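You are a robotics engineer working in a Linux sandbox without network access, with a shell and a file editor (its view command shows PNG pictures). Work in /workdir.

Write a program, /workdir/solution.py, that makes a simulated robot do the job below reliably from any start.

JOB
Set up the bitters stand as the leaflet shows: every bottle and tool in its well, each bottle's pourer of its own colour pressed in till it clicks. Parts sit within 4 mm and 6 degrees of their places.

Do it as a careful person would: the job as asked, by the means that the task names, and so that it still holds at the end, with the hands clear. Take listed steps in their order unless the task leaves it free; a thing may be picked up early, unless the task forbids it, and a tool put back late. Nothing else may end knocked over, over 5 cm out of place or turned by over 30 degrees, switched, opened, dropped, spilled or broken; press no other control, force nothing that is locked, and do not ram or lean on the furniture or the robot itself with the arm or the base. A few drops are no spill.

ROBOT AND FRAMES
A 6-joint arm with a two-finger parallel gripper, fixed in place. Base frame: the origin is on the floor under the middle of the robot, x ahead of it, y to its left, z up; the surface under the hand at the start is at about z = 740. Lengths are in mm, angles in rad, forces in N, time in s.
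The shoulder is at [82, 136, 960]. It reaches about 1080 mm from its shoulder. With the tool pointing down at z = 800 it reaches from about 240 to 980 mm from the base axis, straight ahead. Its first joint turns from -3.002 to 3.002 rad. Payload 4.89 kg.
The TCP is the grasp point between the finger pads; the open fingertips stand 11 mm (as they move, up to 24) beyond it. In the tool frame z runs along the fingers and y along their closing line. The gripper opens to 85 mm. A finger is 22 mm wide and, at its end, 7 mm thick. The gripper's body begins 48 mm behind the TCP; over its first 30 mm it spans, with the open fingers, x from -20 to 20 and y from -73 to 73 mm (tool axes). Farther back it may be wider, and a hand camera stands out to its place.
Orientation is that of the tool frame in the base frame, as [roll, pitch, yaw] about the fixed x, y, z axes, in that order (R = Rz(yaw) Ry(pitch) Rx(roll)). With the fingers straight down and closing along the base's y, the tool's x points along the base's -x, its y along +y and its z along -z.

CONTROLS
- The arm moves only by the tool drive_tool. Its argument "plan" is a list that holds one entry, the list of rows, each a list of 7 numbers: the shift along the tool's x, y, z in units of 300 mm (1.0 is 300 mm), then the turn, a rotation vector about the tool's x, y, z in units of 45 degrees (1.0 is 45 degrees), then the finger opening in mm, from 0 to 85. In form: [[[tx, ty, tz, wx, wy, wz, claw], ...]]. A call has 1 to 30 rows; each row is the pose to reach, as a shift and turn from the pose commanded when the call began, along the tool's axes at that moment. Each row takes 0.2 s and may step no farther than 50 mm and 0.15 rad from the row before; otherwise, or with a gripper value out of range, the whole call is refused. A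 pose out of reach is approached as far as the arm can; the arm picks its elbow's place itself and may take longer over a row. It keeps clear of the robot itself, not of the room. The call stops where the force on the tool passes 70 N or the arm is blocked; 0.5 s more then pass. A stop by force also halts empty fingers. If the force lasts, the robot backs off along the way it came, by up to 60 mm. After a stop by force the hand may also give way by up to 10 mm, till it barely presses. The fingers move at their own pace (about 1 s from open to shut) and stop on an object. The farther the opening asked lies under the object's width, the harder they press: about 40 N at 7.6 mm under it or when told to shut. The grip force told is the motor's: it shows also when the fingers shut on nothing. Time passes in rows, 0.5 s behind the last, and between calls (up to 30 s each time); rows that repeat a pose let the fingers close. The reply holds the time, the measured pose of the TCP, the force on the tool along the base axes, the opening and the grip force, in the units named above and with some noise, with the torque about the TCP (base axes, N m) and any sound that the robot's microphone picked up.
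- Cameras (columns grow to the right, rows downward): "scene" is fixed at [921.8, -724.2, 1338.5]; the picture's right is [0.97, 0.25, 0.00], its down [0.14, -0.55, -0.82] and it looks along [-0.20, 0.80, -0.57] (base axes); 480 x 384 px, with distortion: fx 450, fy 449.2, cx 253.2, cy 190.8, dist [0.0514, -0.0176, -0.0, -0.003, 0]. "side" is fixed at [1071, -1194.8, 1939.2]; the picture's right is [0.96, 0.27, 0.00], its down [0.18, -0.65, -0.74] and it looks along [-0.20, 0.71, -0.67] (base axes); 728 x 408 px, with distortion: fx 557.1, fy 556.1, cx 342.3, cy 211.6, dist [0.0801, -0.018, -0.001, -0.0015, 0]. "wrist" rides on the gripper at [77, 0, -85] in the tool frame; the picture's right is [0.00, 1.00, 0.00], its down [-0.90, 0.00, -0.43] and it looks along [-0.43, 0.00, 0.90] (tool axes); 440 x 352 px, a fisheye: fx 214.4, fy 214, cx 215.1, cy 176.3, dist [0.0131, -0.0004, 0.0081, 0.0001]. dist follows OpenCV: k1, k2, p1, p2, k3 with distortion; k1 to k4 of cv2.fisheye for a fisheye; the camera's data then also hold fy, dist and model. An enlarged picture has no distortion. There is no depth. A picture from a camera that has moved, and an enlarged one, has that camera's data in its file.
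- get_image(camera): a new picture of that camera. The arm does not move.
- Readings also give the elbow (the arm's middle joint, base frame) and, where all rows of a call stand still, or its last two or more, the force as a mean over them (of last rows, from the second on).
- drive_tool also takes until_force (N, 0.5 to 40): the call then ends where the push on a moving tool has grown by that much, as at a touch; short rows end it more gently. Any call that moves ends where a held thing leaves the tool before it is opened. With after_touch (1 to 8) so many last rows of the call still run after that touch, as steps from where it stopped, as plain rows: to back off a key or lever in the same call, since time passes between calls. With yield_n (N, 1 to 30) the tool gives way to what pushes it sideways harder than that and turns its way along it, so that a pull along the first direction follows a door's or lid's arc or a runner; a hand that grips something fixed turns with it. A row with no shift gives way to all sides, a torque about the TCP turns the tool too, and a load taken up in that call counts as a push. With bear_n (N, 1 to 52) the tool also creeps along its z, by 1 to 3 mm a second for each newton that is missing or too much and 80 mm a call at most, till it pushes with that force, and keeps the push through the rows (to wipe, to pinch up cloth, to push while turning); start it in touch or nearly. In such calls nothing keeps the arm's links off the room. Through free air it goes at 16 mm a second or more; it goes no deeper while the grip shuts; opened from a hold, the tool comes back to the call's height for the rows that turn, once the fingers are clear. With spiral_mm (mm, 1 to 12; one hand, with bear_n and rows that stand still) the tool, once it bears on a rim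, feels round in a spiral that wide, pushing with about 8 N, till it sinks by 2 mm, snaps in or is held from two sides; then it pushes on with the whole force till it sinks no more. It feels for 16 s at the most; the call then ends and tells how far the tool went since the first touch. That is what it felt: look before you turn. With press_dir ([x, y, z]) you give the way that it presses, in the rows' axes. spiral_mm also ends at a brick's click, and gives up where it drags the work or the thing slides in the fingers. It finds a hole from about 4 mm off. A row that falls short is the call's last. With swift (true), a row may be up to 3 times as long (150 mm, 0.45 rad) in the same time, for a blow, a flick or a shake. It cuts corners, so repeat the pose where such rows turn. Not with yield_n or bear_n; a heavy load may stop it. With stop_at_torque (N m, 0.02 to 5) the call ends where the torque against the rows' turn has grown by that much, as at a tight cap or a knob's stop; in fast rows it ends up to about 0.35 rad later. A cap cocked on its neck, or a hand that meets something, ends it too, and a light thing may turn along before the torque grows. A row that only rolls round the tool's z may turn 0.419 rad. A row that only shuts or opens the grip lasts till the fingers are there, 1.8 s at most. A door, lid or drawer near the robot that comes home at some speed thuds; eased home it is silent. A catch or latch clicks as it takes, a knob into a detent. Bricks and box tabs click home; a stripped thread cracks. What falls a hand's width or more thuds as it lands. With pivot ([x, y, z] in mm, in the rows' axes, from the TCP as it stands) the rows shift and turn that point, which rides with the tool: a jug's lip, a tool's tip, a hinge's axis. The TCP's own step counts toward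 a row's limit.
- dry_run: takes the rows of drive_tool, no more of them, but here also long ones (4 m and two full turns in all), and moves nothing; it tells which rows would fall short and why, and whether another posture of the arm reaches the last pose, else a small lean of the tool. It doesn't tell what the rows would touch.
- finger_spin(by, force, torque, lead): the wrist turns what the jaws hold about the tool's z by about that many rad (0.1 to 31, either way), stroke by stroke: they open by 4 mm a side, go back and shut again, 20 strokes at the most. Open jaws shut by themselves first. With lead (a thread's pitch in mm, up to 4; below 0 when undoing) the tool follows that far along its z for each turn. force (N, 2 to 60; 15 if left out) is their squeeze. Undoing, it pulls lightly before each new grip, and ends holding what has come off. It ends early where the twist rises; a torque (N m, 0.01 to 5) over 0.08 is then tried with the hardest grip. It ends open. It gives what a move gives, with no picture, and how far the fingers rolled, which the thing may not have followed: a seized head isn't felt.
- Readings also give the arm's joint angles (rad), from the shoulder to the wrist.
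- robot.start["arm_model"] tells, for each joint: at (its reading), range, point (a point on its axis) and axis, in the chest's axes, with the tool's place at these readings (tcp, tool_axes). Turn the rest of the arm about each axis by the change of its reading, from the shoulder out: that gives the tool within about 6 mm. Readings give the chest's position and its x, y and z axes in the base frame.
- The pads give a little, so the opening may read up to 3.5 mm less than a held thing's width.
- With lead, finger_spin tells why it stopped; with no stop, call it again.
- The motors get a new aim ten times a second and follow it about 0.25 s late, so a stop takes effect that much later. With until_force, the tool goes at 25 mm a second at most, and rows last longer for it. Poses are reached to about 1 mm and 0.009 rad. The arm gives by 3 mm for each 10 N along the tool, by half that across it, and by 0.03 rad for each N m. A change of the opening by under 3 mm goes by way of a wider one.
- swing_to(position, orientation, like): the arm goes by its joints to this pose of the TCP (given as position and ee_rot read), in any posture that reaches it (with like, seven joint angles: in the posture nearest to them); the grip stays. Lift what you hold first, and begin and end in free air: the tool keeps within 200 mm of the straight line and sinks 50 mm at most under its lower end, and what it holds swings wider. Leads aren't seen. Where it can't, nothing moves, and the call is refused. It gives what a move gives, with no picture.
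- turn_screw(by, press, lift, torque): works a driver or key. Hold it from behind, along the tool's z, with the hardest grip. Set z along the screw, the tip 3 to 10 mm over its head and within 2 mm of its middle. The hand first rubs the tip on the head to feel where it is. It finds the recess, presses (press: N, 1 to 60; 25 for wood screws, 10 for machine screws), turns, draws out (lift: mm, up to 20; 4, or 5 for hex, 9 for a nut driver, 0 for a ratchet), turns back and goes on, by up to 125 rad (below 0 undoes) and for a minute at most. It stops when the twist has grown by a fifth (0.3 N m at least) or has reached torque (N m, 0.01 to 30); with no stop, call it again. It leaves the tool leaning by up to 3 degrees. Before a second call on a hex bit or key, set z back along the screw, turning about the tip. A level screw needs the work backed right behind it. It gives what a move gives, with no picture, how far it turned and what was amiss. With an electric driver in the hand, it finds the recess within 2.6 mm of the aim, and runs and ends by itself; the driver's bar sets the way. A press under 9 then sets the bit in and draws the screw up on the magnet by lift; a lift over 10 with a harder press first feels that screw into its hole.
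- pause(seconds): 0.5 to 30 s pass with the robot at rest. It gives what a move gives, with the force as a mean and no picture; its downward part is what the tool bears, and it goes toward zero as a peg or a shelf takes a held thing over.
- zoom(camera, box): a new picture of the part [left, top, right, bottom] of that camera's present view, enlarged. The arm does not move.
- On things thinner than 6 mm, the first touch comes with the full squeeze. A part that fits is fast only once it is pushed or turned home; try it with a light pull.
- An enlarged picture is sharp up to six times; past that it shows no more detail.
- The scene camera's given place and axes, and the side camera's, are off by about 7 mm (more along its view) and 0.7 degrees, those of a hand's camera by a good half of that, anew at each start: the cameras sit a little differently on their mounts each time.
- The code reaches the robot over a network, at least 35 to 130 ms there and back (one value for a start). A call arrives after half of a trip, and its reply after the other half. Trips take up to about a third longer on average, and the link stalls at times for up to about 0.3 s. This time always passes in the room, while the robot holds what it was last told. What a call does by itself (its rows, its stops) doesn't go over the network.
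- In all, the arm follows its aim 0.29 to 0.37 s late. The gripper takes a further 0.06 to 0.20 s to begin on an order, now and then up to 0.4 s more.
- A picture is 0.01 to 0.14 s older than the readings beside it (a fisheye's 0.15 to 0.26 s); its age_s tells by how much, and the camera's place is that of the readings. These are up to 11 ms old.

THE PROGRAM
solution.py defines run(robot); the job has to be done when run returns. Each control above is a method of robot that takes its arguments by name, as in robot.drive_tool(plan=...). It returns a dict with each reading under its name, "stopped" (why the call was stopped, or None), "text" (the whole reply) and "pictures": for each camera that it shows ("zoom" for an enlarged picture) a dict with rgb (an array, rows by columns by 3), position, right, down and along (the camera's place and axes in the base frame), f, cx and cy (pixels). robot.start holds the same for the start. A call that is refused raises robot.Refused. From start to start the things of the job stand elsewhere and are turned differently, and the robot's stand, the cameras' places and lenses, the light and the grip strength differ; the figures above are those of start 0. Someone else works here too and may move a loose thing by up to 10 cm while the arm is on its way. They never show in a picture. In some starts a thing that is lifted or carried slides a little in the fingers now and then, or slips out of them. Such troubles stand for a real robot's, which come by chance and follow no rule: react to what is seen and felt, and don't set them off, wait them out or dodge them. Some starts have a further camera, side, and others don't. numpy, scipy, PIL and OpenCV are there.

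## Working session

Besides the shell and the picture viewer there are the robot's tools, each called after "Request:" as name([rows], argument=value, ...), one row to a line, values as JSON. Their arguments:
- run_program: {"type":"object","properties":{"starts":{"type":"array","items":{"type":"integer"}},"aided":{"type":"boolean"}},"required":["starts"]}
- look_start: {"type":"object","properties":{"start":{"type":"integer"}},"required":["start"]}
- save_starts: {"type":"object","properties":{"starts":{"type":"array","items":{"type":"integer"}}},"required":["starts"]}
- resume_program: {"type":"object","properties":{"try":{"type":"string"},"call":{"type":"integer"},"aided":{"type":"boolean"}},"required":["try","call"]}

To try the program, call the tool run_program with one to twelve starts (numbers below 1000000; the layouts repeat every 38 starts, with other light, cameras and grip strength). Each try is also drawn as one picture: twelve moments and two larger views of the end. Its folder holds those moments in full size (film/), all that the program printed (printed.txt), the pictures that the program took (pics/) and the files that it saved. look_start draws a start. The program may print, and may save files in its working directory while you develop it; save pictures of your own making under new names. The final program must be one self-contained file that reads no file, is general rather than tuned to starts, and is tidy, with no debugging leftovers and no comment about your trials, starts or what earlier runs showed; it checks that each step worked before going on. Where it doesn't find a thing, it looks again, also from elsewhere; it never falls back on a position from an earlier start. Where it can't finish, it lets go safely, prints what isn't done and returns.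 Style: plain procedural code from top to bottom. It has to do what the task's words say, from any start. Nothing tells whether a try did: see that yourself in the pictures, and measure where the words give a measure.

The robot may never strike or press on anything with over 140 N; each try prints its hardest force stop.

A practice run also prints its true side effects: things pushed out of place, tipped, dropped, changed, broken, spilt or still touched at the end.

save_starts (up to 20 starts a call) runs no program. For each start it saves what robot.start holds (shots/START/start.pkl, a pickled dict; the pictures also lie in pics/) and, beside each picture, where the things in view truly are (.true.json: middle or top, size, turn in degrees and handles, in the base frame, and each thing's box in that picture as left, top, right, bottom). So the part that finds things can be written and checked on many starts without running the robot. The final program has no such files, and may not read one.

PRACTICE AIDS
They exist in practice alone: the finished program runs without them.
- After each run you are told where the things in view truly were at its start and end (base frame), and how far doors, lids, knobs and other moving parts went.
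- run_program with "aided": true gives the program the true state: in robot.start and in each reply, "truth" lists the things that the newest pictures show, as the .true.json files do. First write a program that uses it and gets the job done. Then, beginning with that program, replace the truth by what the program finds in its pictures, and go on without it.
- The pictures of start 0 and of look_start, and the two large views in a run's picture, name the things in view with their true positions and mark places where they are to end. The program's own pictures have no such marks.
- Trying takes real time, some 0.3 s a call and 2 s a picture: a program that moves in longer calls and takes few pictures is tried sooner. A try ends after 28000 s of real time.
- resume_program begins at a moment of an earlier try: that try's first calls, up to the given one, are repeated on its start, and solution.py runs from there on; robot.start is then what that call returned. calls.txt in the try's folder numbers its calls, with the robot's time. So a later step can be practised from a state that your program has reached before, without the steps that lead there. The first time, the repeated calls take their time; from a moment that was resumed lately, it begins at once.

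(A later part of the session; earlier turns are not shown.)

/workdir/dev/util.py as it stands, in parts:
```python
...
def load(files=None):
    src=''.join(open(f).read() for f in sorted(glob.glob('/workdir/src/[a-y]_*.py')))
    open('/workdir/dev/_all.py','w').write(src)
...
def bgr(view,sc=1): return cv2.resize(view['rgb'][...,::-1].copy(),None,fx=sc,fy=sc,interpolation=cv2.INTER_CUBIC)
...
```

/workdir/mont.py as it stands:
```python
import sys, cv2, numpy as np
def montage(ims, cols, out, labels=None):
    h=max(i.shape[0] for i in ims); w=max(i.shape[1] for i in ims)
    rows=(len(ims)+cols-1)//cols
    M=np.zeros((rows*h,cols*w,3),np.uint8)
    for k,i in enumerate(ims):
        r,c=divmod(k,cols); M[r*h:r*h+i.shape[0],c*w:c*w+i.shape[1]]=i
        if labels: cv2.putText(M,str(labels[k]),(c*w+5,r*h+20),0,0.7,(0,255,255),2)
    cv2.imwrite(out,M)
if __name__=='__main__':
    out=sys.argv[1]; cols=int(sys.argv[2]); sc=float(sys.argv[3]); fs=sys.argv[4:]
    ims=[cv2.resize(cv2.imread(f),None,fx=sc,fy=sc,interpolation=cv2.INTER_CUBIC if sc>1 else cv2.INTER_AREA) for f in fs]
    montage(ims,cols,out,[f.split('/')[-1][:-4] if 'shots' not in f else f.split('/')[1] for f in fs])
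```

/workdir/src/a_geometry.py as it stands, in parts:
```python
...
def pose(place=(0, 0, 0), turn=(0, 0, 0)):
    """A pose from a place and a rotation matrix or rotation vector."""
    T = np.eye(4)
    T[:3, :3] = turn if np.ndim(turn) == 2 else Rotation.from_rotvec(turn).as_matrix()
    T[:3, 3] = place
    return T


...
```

Request:
run_program(starts=[2,3,4,7,8,10,13,15,17,20,23,37], aided=true)

```text
start 2: the program ran to its end; ended at 115 s after 59 calls; force stops 0; side effects: none; picture: runs/009_start2/film.png
truly, at the start (base frame, mm): bitters stand middle [785.0, -14.0, 760.0], turned -45.0 degrees; small orange bottle middle [515.0, -14.0, 802.0], turned 65.0 degrees; small green bottle middle [641.0, 143.0, 802.0], turned -173.0 degrees; small purple bottle middle [744.0, 237.0, 802.0], turned 174.0 degrees; small blue bottle middle [531.0, 87.0, 802.0], turned 52.0 degrees; thimble measure middle [693.0, -141.0, 778.0], turned -74.0 degrees; citrus mister middle [905.0, -269.0, 791.0], turned -73.0 degrees; wooden muddler middle [863.0, -297.0, 808.0], turned 135.0 degrees; orange pourer middle [889.0, -341.0, 773.0], turned -58.0 degrees; green pourer middle [961.0, -75.0, 755.0], turned 176.0 degrees; purple pourer middle [762.0, -236.0, 773.0], turned 50.0 degrees; blue pourer middle [1037.0, -190.0, 782.0], turned -58.0 degrees
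truly, at the end (base frame, mm): bitters stand middle [785.0, -14.0, 760.0], turned -45.0 degrees; small orange bottle middle [515.0, -14.0, 802.0], turned 65.0 degrees; small green bottle middle [641.0, 143.0, 802.0], turned -173.0 degrees; small purple bottle middle [744.0, 237.0, 802.0], turned 174.0 degrees; small blue bottle middle [531.0, 87.0, 802.0], turned 52.0 degrees; thimble measure middle [693.0, -141.0, 778.0], turned -74.0 degrees; citrus mister middle [905.0, -269.0, 791.0], turned -73.0 degrees; wooden muddler middle [863.0, -297.0, 808.0], turned 135.0 degrees; orange pourer middle [889.0, -341.0, 773.0], turned -58.0 degrees; green pourer middle [961.0, -75.0, 755.0], turned 176.0 degrees; purple pourer middle [762.0, -236.0, 773.0], turned 50.0 degrees; blue pourer middle [1037.0, -190.0, 782.0], turned -58.0 degrees; pourer block middle [989.0, -179.0, 753.0], turned -58.0 degrees; bitters leaflet middle [1034.0, 48.0, 873.0], turned -44.0 degrees
True [-0.34  0.9   0.48 -0.    1.57 -1.91] [-0.34, 0.901, 0.0, 0.482, 1.379, 1.569, -1.911]
True [-0.27  0.45  1.23  0.    1.57 -1.06] [-0.269, 0.454, 0.0, 1.232, 1.689, 1.573, -1.056]
True [ 0.    0.23  1.53  0.    1.57 -0.  ] [0.0, 0.232, 0.0, 1.534, 1.768, 1.567, -0.002]
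True [-0.25  0.48  1.19 -0.    1.58  2.11] [-0.25, 0.483, 0.0, 1.189, 1.672, 1.574, 2.107]
[-0.34770135 -0.16453614  0.        ] {'wrist': np.float64(1.0), 'scene': np.float64(1.0)} ['block', 'blue bottle', 'blue pourer', 'green bottle', 'green pourer', 'leaflet', 'mister', 'muddler', 'orange bottle', 'orange pourer', 'purple bottle', 'purple pourer', 'stand', 'thimble']

start 3: the program ran to its end; ended at 121 s after 61 calls; force stops 0; side effects: none; picture: runs/009_start3/film.png
truly, at the start (base frame, mm): bitters stand middle [714.0, -85.0, 760.0], turned -45.0 degrees; small orange bottle middle [709.0, -298.0, 802.0], turned -178.0 degrees; small green bottle middle [758.0, 160.0, 802.0], turned 26.0 degrees; small purple bottle middle [554.0, -137.0, 802.0], turned 7.0 degrees; small blue bottle middle [588.0, 124.0, 802.0], turned -38.0 degrees; thimble measure middle [604.0, -224.0, 778.0], turned 68.0 degrees; citrus mister middle [824.0, -426.0, 791.0], turned -178.0 degrees; wooden muddler middle [740.0, -370.0, 808.0], turned 134.0 degrees; orange pourer middle [816.0, -219.0, 771.0], turned 156.0 degrees; green pourer middle [919.0, -198.0, 782.0], turned -45.0 degrees; purple pourer middle [787.0, -327.0, 773.0], turned -173.0 degrees; blue pourer middle [991.0, -285.0, 773.0], turned 65.0 degrees
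truly, at the end (base frame, mm): bitters stand middle [714.0, -85.0, 760.0], turned -45.0 degrees; small orange bottle middle [709.0, -298.0, 802.0], turned -178.0 degrees; small green bottle middle [758.0, 160.0, 802.0], turned 26.0 degrees; small purple bottle middle [554.0, -137.0, 802.0], turned 7.0 degrees; small blue bottle middle [588.0, 124.0, 802.0], turned -38.0 degrees; thimble measure middle [604.0, -224.0, 778.0], turned 68.0 degrees; citrus mister middle [824.0, -426.0, 791.0], turned -178.0 degrees; wooden muddler middle [740.0, -370.0, 808.0], turned 134.0 degrees; orange pourer middle [816.0, -219.0, 771.0], turned 156.0 degrees; green pourer middle [919.0, -198.0, 782.0], turned -45.0 degrees; purple pourer middle [787.0, -327.0, 773.0], turned -173.0 degrees; blue pourer middle [991.0, -285.0, 773.0], turned 65.0 degrees; pourer block middle [919.0, -247.0, 753.0], turned -45.0 degrees; bitters leaflet middle [959.0, -32.0, 873.0], turned -44.0 degrees
True [-0.44  0.92  0.44  0.    1.57 -2.01] [-0.438, 0.922, 0.0, 0.44, 1.365, 1.573, -2.009]
True [-0.41  0.31  1.44  0.    1.57 -1.2 ] [-0.414, 0.305, 0.0, 1.44, 1.747, 1.569, -1.199]
True [-0.14  0.03  1.76  0.    1.57 -0.14] [-0.14, 0.035, 0.0, 1.765, 1.801, 1.571, -0.138]
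True [-0.38  0.33  1.4  -0.    1.58  1.97] [-0.382, 0.333, 0.0, 1.405, 1.735, 1.578, 1.97]
[0.33369342 1.05040206 0.        ] {'wrist': np.float64(1.0), 'scene': np.float64(0.33966745843230406)} ['block', 'blue bottle', 'blue pourer', 'green bottle', 'green pourer', 'leaflet', 'mister', 'muddler', 'orange bottle', 'orange pourer', 'purple bottle', 'purple pourer', 'stand', 'thimble']

start 4: the program ran to its end; ended at 128 s after 64 calls; force stops 0; side effects: none; picture: runs/009_start4/film.png
truly, at the start (base frame, mm): bitters stand middle [643.0, 57.0, 760.0], turned -45.0 degrees; small orange bottle middle [666.0, 329.0, 802.0], turned 11.0 degrees; small green bottle middle [432.0, 54.0, 802.0], turned -28.0 degrees; small purple bottle middle [503.0, -8.0, 802.0], turned 57.0 degrees; small blue bottle middle [389.0, 220.0, 802.0], turned -19.0 degrees; thimble measure middle [671.0, -175.0, 778.0], turned -29.0 degrees; citrus mister middle [570.0, -59.0, 791.0], turned -150.0 degrees; wooden muddler middle [730.0, -213.0, 808.0], turned 133.0 degrees; orange pourer middle [799.0, -248.0, 773.0], turned 73.0 degrees; green pourer middle [917.0, -162.0, 773.0], turned 121.0 degrees; purple pourer middle [742.0, -303.0, 773.0], turned -78.0 degrees; blue pourer middle [788.0, -217.0, 755.0], turned -41.0 degrees; pourer block middle [846.0, -102.0, 753.0], turned -44.0 degrees
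truly, at the end (base frame, mm): bitters stand middle [643.0, 57.0, 760.0], turned -45.0 degrees; small orange bottle middle [666.0, 329.0, 802.0], turned 11.0 degrees; small green bottle middle [432.0, 54.0, 802.0], turned -28.0 degrees; small purple bottle middle [503.0, -8.0, 802.0], turned 57.0 degrees; small blue bottle middle [389.0, 220.0, 802.0], turned -19.0 degrees; thimble measure middle [671.0, -175.0, 778.0], turned -29.0 degrees; citrus mister middle [570.0, -59.0, 791.0], turned -150.0 degrees; wooden muddler middle [730.0, -213.0, 808.0], turned 133.0 degrees; orange pourer middle [799.0, -248.0, 773.0], turned 73.0 degrees; green pourer middle [917.0, -162.0, 773.0], turned 121.0 degrees; purple pourer middle [742.0, -303.0, 773.0], turned -78.0 degrees; blue pourer middle [788.0, -217.0, 755.0], turned -41.0 degrees; pourer block middle [846.0, -102.0, 753.0], turned -44.0 degrees; bitters leaflet middle [860.0, 132.0, 873.0], turned -45.0 degrees
True [-0.3   0.58  1.04 -0.    1.57 -1.87] [-0.298, 0.581, 0.0, 1.037, 1.616, 1.569, -1.868]
True [-0.22  0.11  1.68 -0.    1.57 -1.01] [-0.218, 0.11, 0.0, 1.679, 1.787, 1.569, -1.007]
True [ 0.16 -0.04  1.84 -0.    1.57  0.16] [0.159, -0.037, 0.0, 1.836, 1.799, 1.573, 0.159]
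True [-0.18  0.14  1.65  0.    1.58  2.17] [-0.182, 0.138, 0.0, 1.649, 1.787, 1.578, 2.173]
[0.7155211  0.42386139 0.        ] {'wrist': np.float64(0.9940633245382586), 'scene': np.float64(1.0)} ['block', 'blue bottle', 'blue pourer', 'green bottle', 'green pourer', 'leaflet', 'mister', 'muddler', 'orange bottle', 'orange pourer', 'purple bottle', 'purple pourer', 'stand', 'thimble']

start 7: the program ran to its end; ended at 111 s after 60 calls; force stops 0; side effects: none; picture: runs/009_start7/film.png
truly, at the start (base frame, mm): bitters stand middle [611.0, -32.0, 760.0], turned -46.0 degrees; small orange bottle middle [534.0, -159.0, 802.0], turned -179.0 degrees; small green bottle middle [413.0, 174.0, 802.0], turned -170.0 degrees; small purple bottle middle [452.0, -60.0, 802.0], turned -156.0 degrees; small blue bottle middle [532.0, 185.0, 802.0], turned 77.0 degrees; thimble measure middle [621.0, -228.0, 778.0], turned 98.0 degrees; citrus mister middle [738.0, -233.0, 791.0], turned 133.0 degrees; wooden muddler middle [793.0, -294.0, 808.0], turned 107.0 degrees; orange pourer middle [701.0, -292.0, 773.0], turned -40.0 degrees; green pourer middle [940.0, -208.0, 773.0], turned 140.0 degrees; purple pourer middle [772.0, -61.0, 755.0], turned -142.0 degrees; blue pourer middle [885.0, -185.0, 782.0], turned -49.0 degrees; pourer block middle [836.0, -182.0, 753.0], turned -49.0 degrees
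truly, at the end (base frame, mm): bitters stand middle [611.0, -32.0, 760.0], turned -46.0 degrees; small orange bottle middle [534.0, -159.0, 802.0], turned -179.0 degrees; small green bottle middle [413.0, 174.0, 802.0], turned -170.0 degrees; small purple bottle middle [452.0, -60.0, 802.0], turned -156.0 degrees; small blue bottle middle [532.0, 185.0, 802.0], turned 77.0 degrees; thimble measure middle [621.0, -228.0, 778.0], turned 98.0 degrees; citrus mister middle [738.0, -233.0, 791.0], turned 133.0 degrees; wooden muddler middle [793.0, -294.0, 808.0], turned 107.0 degrees; orange pourer middle [701.0, -292.0, 773.0], turned -40.0 degrees; green pourer middle [940.0, -208.0, 773.0], turned 140.0 degrees; purple pourer middle [772.0, -61.0, 755.0], turned -142.0 degrees; blue pourer middle [885.0, -185.0, 782.0], turned -49.0 degrees; pourer block middle [836.0, -182.0, 753.0], turned -49.0 degrees; bitters leaflet middle [890.0, 47.0, 873.0], turned -44.0 degrees
True [-0.44  0.53  1.11 -0.    1.57 -1.99] [-0.436, 0.531, 0.0, 1.11, 1.641, 1.574, -1.988]
True [-0.4   0.04  1.76  0.    1.57 -1.16] [-0.396, 0.042, 0.0, 1.758, 1.801, 1.574, -1.164]
True [-0.04 -0.18  1.96  0.    1.57 -0.02] [-0.038, -0.182, 0.0, 1.96, 1.782, 1.569, -0.026]
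True [-0.36  0.07  1.72 -0.01  1.57  2.01] [-0.365, 0.07, 0.0, 1.724, 1.787, 1.571, 2.011]
[-0.36196139  0.91889982  0.        ] {'wrist': np.float64(0.9993548387096775), 'scene': np.float64(1.0)} ['block', 'blue bottle', 'blue pourer', 'green bottle', 'green pourer', 'leaflet', 'mister', 'muddler', 'orange bottle', 'orange pourer', 'purple bottle', 'purple pourer', 'stand', 'thimble']

start 8: the program ran to its end; ended at 115 s after 61 calls; force stops 0; side effects: none; picture: runs/009_start8/film.png
truly, at the start (base frame, mm): bitters stand middle [714.0, 57.0, 760.0], turned -45.0 degrees; small orange bottle middle [497.0, 59.0, 802.0], turned -173.0 degrees; small green bottle middle [435.0, 124.0, 802.0], turned 108.0 degrees; small purple bottle middle [735.0, 317.0, 802.0], turned -56.0 degrees; small blue bottle middle [580.0, 228.0, 802.0], turned 13.0 degrees; thimble measure middle [798.0, -135.0, 778.0], turned 139.0 degrees; citrus mister middle [875.0, -242.0, 791.0], turned -63.0 degrees; wooden muddler middle [783.0, -275.0, 808.0], turned 124.0 degrees; orange pourer middle [636.0, -103.0, 773.0], turned -122.0 degrees; green pourer middle [919.0, -57.0, 782.0], turned -45.0 degrees; purple pourer middle [743.0, -184.0, 773.0], turned -95.0 degrees; blue pourer middle [1040.0, -102.0, 773.0], turned -73.0 degrees; pourer block middle [919.0, -106.0, 753.0], turned -45.0 degrees
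truly, at the end (base frame, mm): bitters stand middle [714.0, 57.0, 760.0], turned -45.0 degrees; small orange bottle middle [497.0, 59.0, 802.0], turned -173.0 degrees; small green bottle middle [435.0, 124.0, 802.0], turned 108.0 degrees; small purple bottle middle [735.0, 317.0, 802.0], turned -56.0 degrees; small blue bottle middle [580.0, 228.0, 802.0], turned 13.0 degrees; thimble measure middle [798.0, -135.0, 778.0], turned 139.0 degrees; citrus mister middle [875.0, -242.0, 791.0], turned -63.0 degrees; wooden muddler middle [783.0, -275.0, 808.0], turned 124.0 degrees; orange pourer middle [636.0, -103.0, 773.0], turned -122.0 degrees; green pourer middle [919.0, -57.0, 782.0], turned -45.0 degrees; purple pourer middle [743.0, -184.0, 773.0], turned -95.0 degrees; blue pourer middle [1040.0, -102.0, 773.0], turned -73.0 degrees; pourer block middle [919.0, -106.0, 753.0], turned -45.0 degrees; bitters leaflet middle [925.0, 140.0, 873.0], turned -45.0 degrees
True [-0.27  0.81  0.65 -0.    1.57 -1.84] [-0.271, 0.808, 0.0, 0.651, 1.457, 1.573, -1.84]
True [-0.19  0.28  1.48 -0.    1.57 -0.98] [-0.188, 0.276, 0.0, 1.48, 1.756, 1.571, -0.977]
True [0.14 0.12 1.67 0.   1.57 0.14] [0.138, 0.122, 0.0, 1.672, 1.799, 1.571, 0.138]
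True [-0.17  0.31  1.44 -0.    1.57  2.18] [-0.169, 0.309, 0.0, 1.436, 1.742, 1.567, 2.183]
[-0.35423664 -0.63252307  0.        ] {'wrist': np.float64(1.0), 'scene': np.float64(1.0)} ['block', 'blue bottle', 'blue pourer', 'green bottle', 'green pourer', 'leaflet', 'mister', 'muddler', 'orange bottle', 'orange pourer', 'purple bottle', 'purple pourer', 'stand', 'thimble']

start 10: the program ran to its end; ended at 114 s after 61 calls; force stops 0; side effects: none; picture: runs/009_start10/film.png
truly, at the start (base frame, mm): bitters stand middle [544.0, -49.0, 760.0], turned 137.0 degrees; small orange bottle middle [354.0, 67.0, 802.0], turned -21.0 degrees; small green bottle middle [444.0, 268.0, 802.0], turned -140.0 degrees; small purple bottle middle [306.0, 140.0, 802.0], turned -105.0 degrees; small blue bottle middle [561.0, 135.0, 802.0], turned 62.0 degrees; thimble measure middle [700.0, -182.0, 778.0], turned 136.0 degrees; citrus mister middle [709.0, -321.0, 791.0], turned 123.0 degrees; wooden muddler middle [654.0, -222.0, 808.0], turned 111.0 degrees; orange pourer middle [708.0, 22.0, 773.0], turned -139.0 degrees; green pourer middle [750.0, -14.0, 773.0], turned 137.0 degrees; purple pourer middle [753.0, -261.0, 773.0], turned 93.0 degrees; blue pourer middle [662.0, -290.0, 773.0], turned -137.0 degrees
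truly, at the end (base frame, mm): bitters stand middle [544.0, -49.0, 760.0], turned 137.0 degrees; small orange bottle middle [354.0, 67.0, 802.0], turned -21.0 degrees; small green bottle middle [444.0, 268.0, 802.0], turned -140.0 degrees; small purple bottle middle [306.0, 140.0, 802.0], turned -105.0 degrees; small blue bottle middle [561.0, 135.0, 802.0], turned 62.0 degrees; thimble measure middle [700.0, -182.0, 778.0], turned 136.0 degrees; citrus mister middle [709.0, -321.0, 791.0], turned 123.0 degrees; wooden muddler middle [654.0, -222.0, 808.0], turned 111.0 degrees; orange pourer middle [708.0, 22.0, 773.0], turned -139.0 degrees; green pourer middle [750.0, -14.0, 773.0], turned 137.0 degrees; purple pourer middle [753.0, -261.0, 773.0], turned 93.0 degrees; blue pourer middle [662.0, -290.0, 773.0], turned -137.0 degrees; pourer block middle [813.0, -141.0, 753.0], turned -45.0 degrees; bitters leaflet middle [834.0, 110.0, 873.0], turned -45.0 degrees
True [-0.49  0.39  1.32 -0.    1.57 -2.09] [-0.487, 0.391, 0.0, 1.316, 1.705, 1.574, -2.091]
True [-0.49 -0.11  1.9   0.    1.57 -1.32] [-0.49, -0.106, 0.0, 1.901, 1.796, 1.574, -1.314]
True [-0.12 -0.4   2.11  0.    1.57 -0.16] [-0.122, -0.4, 0.0, 2.108, 1.709, 1.569, -0.157]
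True [-0.46 -0.08  1.88 -0.    1.57  1.86] [-0.459, -0.084, 0.0, 1.878, 1.792, 1.569, 1.864]
[-0.65622871  0.45085419  0.        ] {'wrist': np.float64(1.0), 'scene': np.float64(1.0)} ['block', 'blue bottle', 'blue pourer', 'green bottle', 'green pourer', 'leaflet', 'mister', 'muddler', 'orange bottle', 'orange pourer', 'purple bottle', 'purple pourer', 'stand', 'thimble']

start 13: the program ran to its end; ended at 117 s after 60 calls; force stops 0; side effects: none; picture: runs/009_start13/film.png
truly, at the start (base frame, mm): bitters stand middle [678.0, 38.0, 760.0], turned -45.0 degrees; small orange bottle middle [437.0, 80.0, 802.0], turned 63.0 degrees; small green bottle middle [593.0, 290.0, 802.0], turned 153.0 degrees; small purple bottle middle [518.0, 242.0, 802.0], turned -155.0 degrees; small blue bottle middle [548.0, -22.0, 802.0], turned -50.0 degrees; thimble measure middle [763.0, -193.0, 778.0], turned 148.0 degrees; citrus mister middle [592.0, -122.0, 791.0], turned -81.0 degrees; wooden muddler middle [715.0, -161.0, 808.0], turned 125.0 degrees; orange pourer middle [668.0, -189.0, 773.0], turned 46.0 degrees; green pourer middle [796.0, -106.0, 756.0], turned -153.0 degrees; purple pourer middle [785.0, -305.0, 773.0], turned 155.0 degrees; blue pourer middle [832.0, -247.0, 773.0], turned 150.0 degrees; bitters leaflet middle [883.0, 125.0, 873.0], turned -43.0 degrees; pourer block middle [898.0, -148.0, 753.0], turned -50.0 degrees
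truly, at the end (base frame, mm): bitters stand middle [678.0, 38.0, 760.0], turned -45.0 degrees; small orange bottle middle [437.0, 80.0, 802.0], turned 63.0 degrees; small green bottle middle [593.0, 290.0, 802.0], turned 153.0 degrees; small purple bottle middle [518.0, 242.0, 802.0], turned -155.0 degrees; small blue bottle middle [548.0, -22.0, 802.0], turned -50.0 degrees; thimble measure middle [763.0, -193.0, 778.0], turned 148.0 degrees; citrus mister middle [592.0, -122.0, 791.0], turned -81.0 degrees; wooden muddler middle [715.0, -161.0, 808.0], turned 125.0 degrees; orange pourer middle [668.0, -189.0, 773.0], turned 46.0 degrees; green pourer middle [796.0, -106.0, 756.0], turned -153.0 degrees; purple pourer middle [785.0, -305.0, 773.0], turned 155.0 degrees; blue pourer middle [832.0, -247.0, 773.0], turned 150.0 degrees; pourer block middle [898.0, -148.0, 753.0], turned -50.0 degrees; bitters leaflet middle [883.0, 125.0, 873.0], turned -43.0 degrees
True [-0.31  0.69  0.86 -0.    1.57 -1.88] [-0.309, 0.689, 0.0, 0.857, 1.543, 1.573, -1.878]
True [-0.23  0.19  1.59  0.01  1.57 -1.02] [-0.232, 0.19, 0.0, 1.588, 1.785, 1.573, -1.021]
True [0.11 0.03 1.77 0.   1.57 0.1 ] [0.106, 0.026, 0.0, 1.772, 1.799, 1.566, 0.103]
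True [-0.21  0.22  1.55  0.    1.57  2.15] [-0.209, 0.216, 0.0, 1.553, 1.77, 1.569, 2.145]
[0.03080999 1.27807632 0.        ] {'wrist': np.float64(0.9986885245901639), 'scene': np.float64(1.0)} ['block', 'blue bottle', 'blue pourer', 'green bottle', 'green pourer', 'leaflet', 'mister', 'muddler', 'orange bottle', 'orange pourer', 'purple bottle', 'purple pourer', 'stand', 'thimble']

start 15: the program ran to its end; ended at 116 s after 60 calls; force stops 0; side effects: none; picture: runs/009_start15/film.png
truly, at the start (base frame, mm): bitters stand middle [531.0, 87.0, 760.0], turned -48.0 degrees; small orange bottle middle [277.0, 167.0, 802.0], turned -116.0 degrees; small green bottle middle [479.0, 406.0, 802.0], turned -112.0 degrees; small purple bottle middle [460.0, -32.0, 802.0], turned 136.0 degrees; small blue bottle middle [452.0, 312.0, 802.0], turned -23.0 degrees; thimble measure middle [689.0, -275.0, 778.0], turned 124.0 degrees; citrus mister middle [764.0, -229.0, 791.0], turned -78.0 degrees; wooden muddler middle [632.0, -144.0, 808.0], turned 96.0 degrees; orange pourer middle [554.0, -165.0, 773.0], turned -112.0 degrees; green pourer middle [697.0, -193.0, 773.0], turned 96.0 degrees; purple pourer middle [613.0, -250.0, 773.0], turned 68.0 degrees; blue pourer middle [702.0, -28.0, 759.0], turned 82.0 degrees
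truly, at the end (base frame, mm): bitters stand middle [531.0, 87.0, 760.0], turned -48.0 degrees; small orange bottle middle [277.0, 167.0, 802.0], turned -116.0 degrees; small green bottle middle [479.0, 406.0, 802.0], turned -112.0 degrees; small purple bottle middle [460.0, -32.0, 802.0], turned 136.0 degrees; small blue bottle middle [452.0, 312.0, 802.0], turned -23.0 degrees; thimble measure middle [689.0, -275.0, 778.0], turned 124.0 degrees; citrus mister middle [764.0, -229.0, 791.0], turned -78.0 degrees; wooden muddler middle [632.0, -144.0, 808.0], turned 96.0 degrees; orange pourer middle [554.0, -165.0, 773.0], turned -112.0 degrees; green pourer middle [697.0, -193.0, 773.0], turned 96.0 degrees; purple pourer middle [613.0, -250.0, 773.0], turned 68.0 degrees; blue pourer middle [702.0, -28.0, 759.0], turned 82.0 degrees; pourer block middle [779.0, -94.0, 753.0], turned -46.0 degrees; bitters leaflet middle [817.0, 115.0, 873.0], turned -45.0 degrees
True [-0.32  0.27  1.48 -0.    1.58 -1.84] [-0.321, 0.274, 0.0, 1.482, 1.756, 1.574, -1.836]
True [-0.2  -0.17  1.95  0.    1.57 -0.93] [-0.197, -0.166, 0.0, 1.946, 1.782, 1.567, -0.932]
True [ 0.3  -0.22  1.99  0.    1.57  0.34] [0.297, -0.215, 0.0, 1.988, 1.772, 1.571, 0.344]
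True [-0.17 -0.13  1.92 -0.    1.57  2.23] [-0.171, -0.134, 0.0, 1.922, 1.787, 1.566, 2.236]
[-0.90724937  0.77686706  0.        ] {'wrist': np.float64(0.9948287007110537), 'scene': np.float64(1.0)} ['block', 'blue bottle', 'blue pourer', 'green bottle', 'green pourer', 'leaflet', 'mister', 'muddler', 'orange bottle', 'orange pourer', 'purple bottle', 'purple pourer', 'stand', 'thimble']

start 17: the program ran to its end; ended at 114 s after 62 calls; force stops 0; side effects: none; picture: runs/009_start17/film.png
truly, at the start (base frame, mm): bitters stand middle [655.0, -13.0, 760.0], turned -46.0 degrees; small orange bottle middle [674.0, 214.0, 802.0], turned 60.0 degrees; small green bottle middle [545.0, 220.0, 802.0], turned 88.0 degrees; small purple bottle middle [494.0, -68.0, 802.0], turned 78.0 degrees; small blue bottle middle [380.0, 120.0, 802.0], turned 58.0 degrees; thimble measure middle [633.0, -268.0, 778.0], turned 83.0 degrees; citrus mister middle [582.0, -209.0, 791.0], turned 5.0 degrees; wooden muddler middle [711.0, -304.0, 808.0], turned 151.0 degrees; orange pourer middle [788.0, -283.0, 773.0], turned 126.0 degrees; green pourer middle [641.0, -186.0, 773.0], turned 71.0 degrees; purple pourer middle [692.0, -257.0, 755.0], turned 118.0 degrees; blue pourer middle [784.0, -227.0, 755.0], turned 12.0 degrees; bitters leaflet middle [884.0, 51.0, 873.0], turned -44.0 degrees
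truly, at the end (base frame, mm): bitters stand middle [655.0, -13.0, 760.0], turned -46.0 degrees; small orange bottle middle [674.0, 214.0, 802.0], turned 60.0 degrees; small green bottle middle [545.0, 220.0, 802.0], turned 88.0 degrees; small purple bottle middle [494.0, -68.0, 802.0], turned 78.0 degrees; small blue bottle middle [380.0, 120.0, 802.0], turned 58.0 degrees; thimble measure middle [633.0, -268.0, 778.0], turned 83.0 degrees; citrus mister middle [582.0, -209.0, 791.0], turned 5.0 degrees; wooden muddler middle [711.0, -304.0, 808.0], turned 151.0 degrees; orange pourer middle [788.0, -283.0, 773.0], turned 126.0 degrees; green pourer middle [641.0, -186.0, 773.0], turned 71.0 degrees; purple pourer middle [692.0, -257.0, 755.0], turned 118.0 degrees; blue pourer middle [784.0, -227.0, 755.0], turned 12.0 degrees; pourer block middle [845.0, -171.0, 753.0], turned -46.0 degrees; bitters leaflet middle [884.0, 51.0, 873.0], turned -44.0 degrees
True [-0.39  0.64  0.94 -0.    1.57 -1.94] [-0.387, 0.637, 0.0, 0.944, 1.581, 1.569, -1.943]
True [-0.33  0.14  1.64 -0.    1.58 -1.1 ] [-0.33, 0.143, 0.0, 1.642, 1.785, 1.576, -1.096]
True [ 0.   -0.06  1.86  0.    1.57  0.02] [0.005, -0.059, 0.0, 1.857, 1.801, 1.567, 0.019]
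True [-0.31  0.17  1.61 -0.    1.57  2.07] [-0.305, 0.168, 0.0, 1.614, 1.78, 1.573, 2.066]
[-0.94577402 -0.42725022  0.        ] {'wrist': np.float64(1.0), 'scene': np.float64(1.0)} ['block', 'blue bottle', 'blue pourer', 'green bottle', 'green pourer', 'leaflet', 'mister', 'muddler', 'orange bottle', 'orange pourer', 'purple bottle', 'purple pourer', 'stand', 'thimble']

start 20: the program ran to its end; ended at 116 s after 61 calls; force stops 0; side effects: none; picture: runs/009_start20/film.png
truly, at the start (base frame, mm): bitters stand middle [758.0, 86.0, 760.0], turned -46.0 degrees; small orange bottle middle [585.0, 25.0, 802.0], turned 48.0 degrees; small green bottle middle [461.0, 149.0, 802.0], turned -145.0 degrees; small purple bottle middle [758.0, 325.0, 802.0], turned -64.0 degrees; small blue bottle middle [554.0, 296.0, 802.0], turned -85.0 degrees; thimble measure middle [908.0, -185.0, 778.0], turned 28.0 degrees; citrus mister middle [697.0, -51.0, 791.0], turned -102.0 degrees; wooden muddler middle [751.0, -170.0, 808.0], turned 124.0 degrees; orange pourer middle [905.0, -71.0, 782.0], turned -45.0 degrees; green pourer middle [640.0, -24.0, 773.0], turned -19.0 degrees; purple pourer middle [841.0, -131.0, 773.0], turned 149.0 degrees; blue pourer middle [808.0, -210.0, 773.0], turned 148.0 degrees
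truly, at the end (base frame, mm): bitters stand middle [758.0, 86.0, 760.0], turned -46.0 degrees; small orange bottle middle [585.0, 25.0, 802.0], turned 48.0 degrees; small green bottle middle [461.0, 149.0, 802.0], turned -145.0 degrees; small purple bottle middle [758.0, 325.0, 802.0], turned -64.0 degrees; small blue bottle middle [554.0, 296.0, 802.0], turned -85.0 degrees; thimble measure middle [908.0, -185.0, 778.0], turned 28.0 degrees; citrus mister middle [697.0, -51.0, 791.0], turned -102.0 degrees; wooden muddler middle [751.0, -170.0, 808.0], turned 124.0 degrees; orange pourer middle [905.0, -71.0, 782.0], turned -45.0 degrees; green pourer middle [640.0, -24.0, 773.0], turned -19.0 degrees; purple pourer middle [841.0, -131.0, 773.0], turned 149.0 degrees; blue pourer middle [808.0, -210.0, 773.0], turned 148.0 degrees; pourer block middle [955.0, -71.0, 753.0], turned -45.0 degrees; bitters leaflet middle [993.0, 140.0, 873.0], turned -45.0 degrees
True [-0.23  0.89  0.51 -0.    1.57 -1.79] [-0.232, 0.887, 0.0, 0.506, 1.393, 1.573, -1.785]
True [-0.13  0.39  1.33  0.    1.57 -0.9 ] [-0.131, 0.386, 0.0, 1.333, 1.721, 1.569, -0.902]
True [ 0.18  0.26  1.5  -0.    1.57  0.2 ] [0.18, 0.257, 0.0, 1.503, 1.754, 1.571, 0.195]
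True [-0.11  0.42  1.28 -0.    1.57  2.27] [-0.11, 0.417, 0.0, 1.285, 1.703, 1.573, 2.267]
[-1.4628935   0.37449028  0.        ] {'wrist': np.float64(0.9987113402061856), 'scene': np.float64(1.0)} ['block', 'blue bottle', 'blue pourer', 'green bottle', 'green pourer', 'leaflet', 'mister', 'muddler', 'orange bottle', 'orange pourer', 'purple bottle', 'purple pourer', 'stand', 'thimble']

start 23: the program ran to its end; ended at 114 s after 61 calls; force stops 0; side effects: none; picture: runs/009_start23/film.png
truly, at the start (base frame, mm): bitters stand middle [688.0, 104.0, 760.0], turned -47.0 degrees; small orange bottle middle [623.0, 329.0, 802.0], turned -123.0 degrees; small green bottle middle [525.0, 66.0, 802.0], turned -151.0 degrees; small purple bottle middle [549.0, 278.0, 802.0], turned -161.0 degrees; small blue bottle middle [438.0, 141.0, 802.0], turned 141.0 degrees; thimble measure middle [822.0, -211.0, 778.0], turned -175.0 degrees; citrus mister middle [671.0, -130.0, 791.0], turned 92.0 degrees; wooden muddler middle [748.0, -131.0, 808.0], turned 149.0 degrees; orange pourer middle [749.0, -231.0, 773.0], turned -34.0 degrees; green pourer middle [835.0, -161.0, 755.0], turned 122.0 degrees; purple pourer middle [542.0, -45.0, 773.0], turned -100.0 degrees; blue pourer middle [933.0, -59.0, 782.0], turned -43.0 degrees
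truly, at the end (base frame, mm): bitters stand middle [688.0, 104.0, 760.0], turned -47.0 degrees; small orange bottle middle [623.0, 329.0, 802.0], turned -123.0 degrees; small green bottle middle [525.0, 66.0, 802.0], turned -151.0 degrees; small purple bottle middle [549.0, 278.0, 802.0], turned -161.0 degrees; small blue bottle middle [438.0, 141.0, 802.0], turned 141.0 degrees; thimble measure middle [822.0, -211.0, 778.0], turned -175.0 degrees; citrus mister middle [671.0, -130.0, 791.0], turned 92.0 degrees; wooden muddler middle [748.0, -131.0, 808.0], turned 149.0 degrees; orange pourer middle [749.0, -231.0, 773.0], turned -34.0 degrees; green pourer middle [835.0, -161.0, 755.0], turned 122.0 degrees; purple pourer middle [542.0, -45.0, 773.0], turned -100.0 degrees; blue pourer middle [933.0, -59.0, 782.0], turned -43.0 degrees; pourer block middle [883.0, -61.0, 753.0], turned -43.0 degrees; bitters leaflet middle [912.0, 177.0, 873.0], turned -45.0 degrees
True [-0.23  0.69  0.86 -0.    1.57 -1.76] [-0.23, 0.688, 0.0, 0.859, 1.546, 1.573, -1.761]
True [-0.11  0.22  1.55  0.    1.57 -0.87] [-0.11, 0.222, 0.0, 1.553, 1.778, 1.573, -0.866]
True [ 0.24  0.12  1.66 -0.    1.57  0.27] [0.237, 0.126, 0.0, 1.66, 1.784, 1.571, 0.272]
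True [-0.1   0.25  1.51 -0.    1.57  2.29] [-0.094, 0.253, 0.0, 1.508, 1.759, 1.566, 2.293]
[0.78976008 0.89991745 0.        ] {'wrist': np.float64(0.9993403693931399), 'scene': np.float64(1.0)} ['block', 'blue bottle', 'blue pourer', 'green bottle', 'green pourer', 'leaflet', 'mister', 'muddler', 'orange bottle', 'orange pourer', 'purple bottle', 'purple pourer', 'stand', 'thimble']

start 37: the program ran to its end; ended at 122 s after 62 calls; force stops 0; side effects: none; picture: runs/009_start37/film.png
truly, at the start (base frame, mm): bitters stand middle [608.0, 35.0, 760.0], turned -46.0 degrees; small orange bottle middle [607.0, -152.0, 802.0], turned -114.0 degrees; small green bottle middle [322.0, 137.0, 802.0], turned -28.0 degrees; small purple bottle middle [396.0, 21.0, 802.0], turned 52.0 degrees; small blue bottle middle [442.0, 158.0, 802.0], turned 47.0 degrees; thimble measure middle [732.0, -223.0, 778.0], turned 19.0 degrees; citrus mister middle [525.0, -92.0, 791.0], turned -176.0 degrees; wooden muddler middle [686.0, -186.0, 808.0], turned 144.0 degrees; orange pourer middle [877.0, -202.0, 773.0], turned 144.0 degrees; green pourer middle [753.0, -56.0, 771.0], turned -114.0 degrees; purple pourer middle [794.0, -269.0, 773.0], turned -172.0 degrees; blue pourer middle [857.0, -138.0, 782.0], turned -47.0 degrees; pourer block middle [807.0, -136.0, 753.0], turned -47.0 degrees; bitters leaflet middle [843.0, 86.0, 873.0], turned -47.0 degrees
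truly, at the end (base frame, mm): bitters stand middle [608.0, 35.0, 760.0], turned -46.0 degrees; small orange bottle middle [607.0, -152.0, 802.0], turned -114.0 degrees; small green bottle middle [322.0, 137.0, 802.0], turned -28.0 degrees; small purple bottle middle [396.0, 21.0, 802.0], turned 52.0 degrees; small blue bottle middle [442.0, 158.0, 802.0], turned 47.0 degrees; thimble measure middle [732.0, -223.0, 778.0], turned 19.0 degrees; citrus mister middle [525.0, -92.0, 791.0], turned -176.0 degrees; wooden muddler middle [686.0, -186.0, 808.0], turned 144.0 degrees; orange pourer middle [877.0, -202.0, 773.0], turned 144.0 degrees; green pourer middle [753.0, -56.0, 771.0], turned -114.0 degrees; purple pourer middle [794.0, -269.0, 773.0], turned -172.0 degrees; blue pourer middle [857.0, -138.0, 782.0], turned -47.0 degrees; pourer block middle [807.0, -136.0, 753.0], turned -47.0 degrees; bitters leaflet middle [843.0, 86.0, 873.0], turned -47.0 degrees
True [-0.35  0.49  1.18 -0.    1.57 -1.9 ] [-0.349, 0.485, 0.0, 1.182, 1.667, 1.571, -1.899]
True [-0.27  0.02  1.78  0.    1.57 -1.03] [-0.267, 0.019, 0.0, 1.778, 1.799, 1.573, -1.033]
True [ 0.12 -0.13  1.91  0.    1.57  0.14] [0.12, -0.131, 0.0, 1.913, 1.784, 1.569, 0.136]
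True [-0.25  0.06  1.74 -0.    1.57  2.13] [-0.244, 0.056, 0.0, 1.74, 1.796, 1.567, 2.128]
[-0.65994645 -0.1853227   0.        ] {'wrist': np.float64(0.9967490247074122), 'scene': np.float64(0.2971360381861575)} ['block', 'blue bottle', 'blue pourer', 'green bottle', 'green pourer', 'leaflet', 'mister', 'muddler', 'orange bottle', 'orange pourer', 'purple bottle', 'purple pourer', 'stand', 'thimble']
```

```bash
cd /workdir; cat >> dev/util.py <<'E'
DATA=sorted(glob.glob('/workdir/runs/00[89]_*'),key=lambda d:int(d.split('start')[1]))
def getlog(d):
    D=pickle.load(open(d+'/log.pkl','rb'))
    for v in D['log']:
        v['lab']=cv2.cvtColor(v['rgb'].astype(np.float32)/255,cv2.COLOR_RGB2Lab)
        if 'mounts' in D: v['pose']=v['given']@D['mounts'][v['camera']]
    D['truth']=D['log'][-1]['truth']; D['W']={n:true_pose(t) for n,t in D['truth'].items()}; D['n']=int(d.split('start')[1])
    return D
def true_pose(t):
    T=pose((0,0,0),(0,0,np.radians(t['yaw']))); T[:3,3]=np.array(t['centre'])-[0,0,t['size'][2]/2]
    if not t['tilt']: T[2,3]=t['foot_top_z'][0]
    return T
E
cat > dev/t5.py <<'E'
from util import *
ims=[];lab=[]
for d in DATA:
    D=getlog(d)
    for n,t in D['truth'].items():
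        if t['tilt']>0:
            for v in D['log']:
                if v['tag']==n: ims.append(bgr(v,.7)); lab.append(f"{D['n']} t{t['tilt']}")
montage(ims,6,'v/a.png',lab)
E
python3 dev/t5.py
```

```text
(no output)
```

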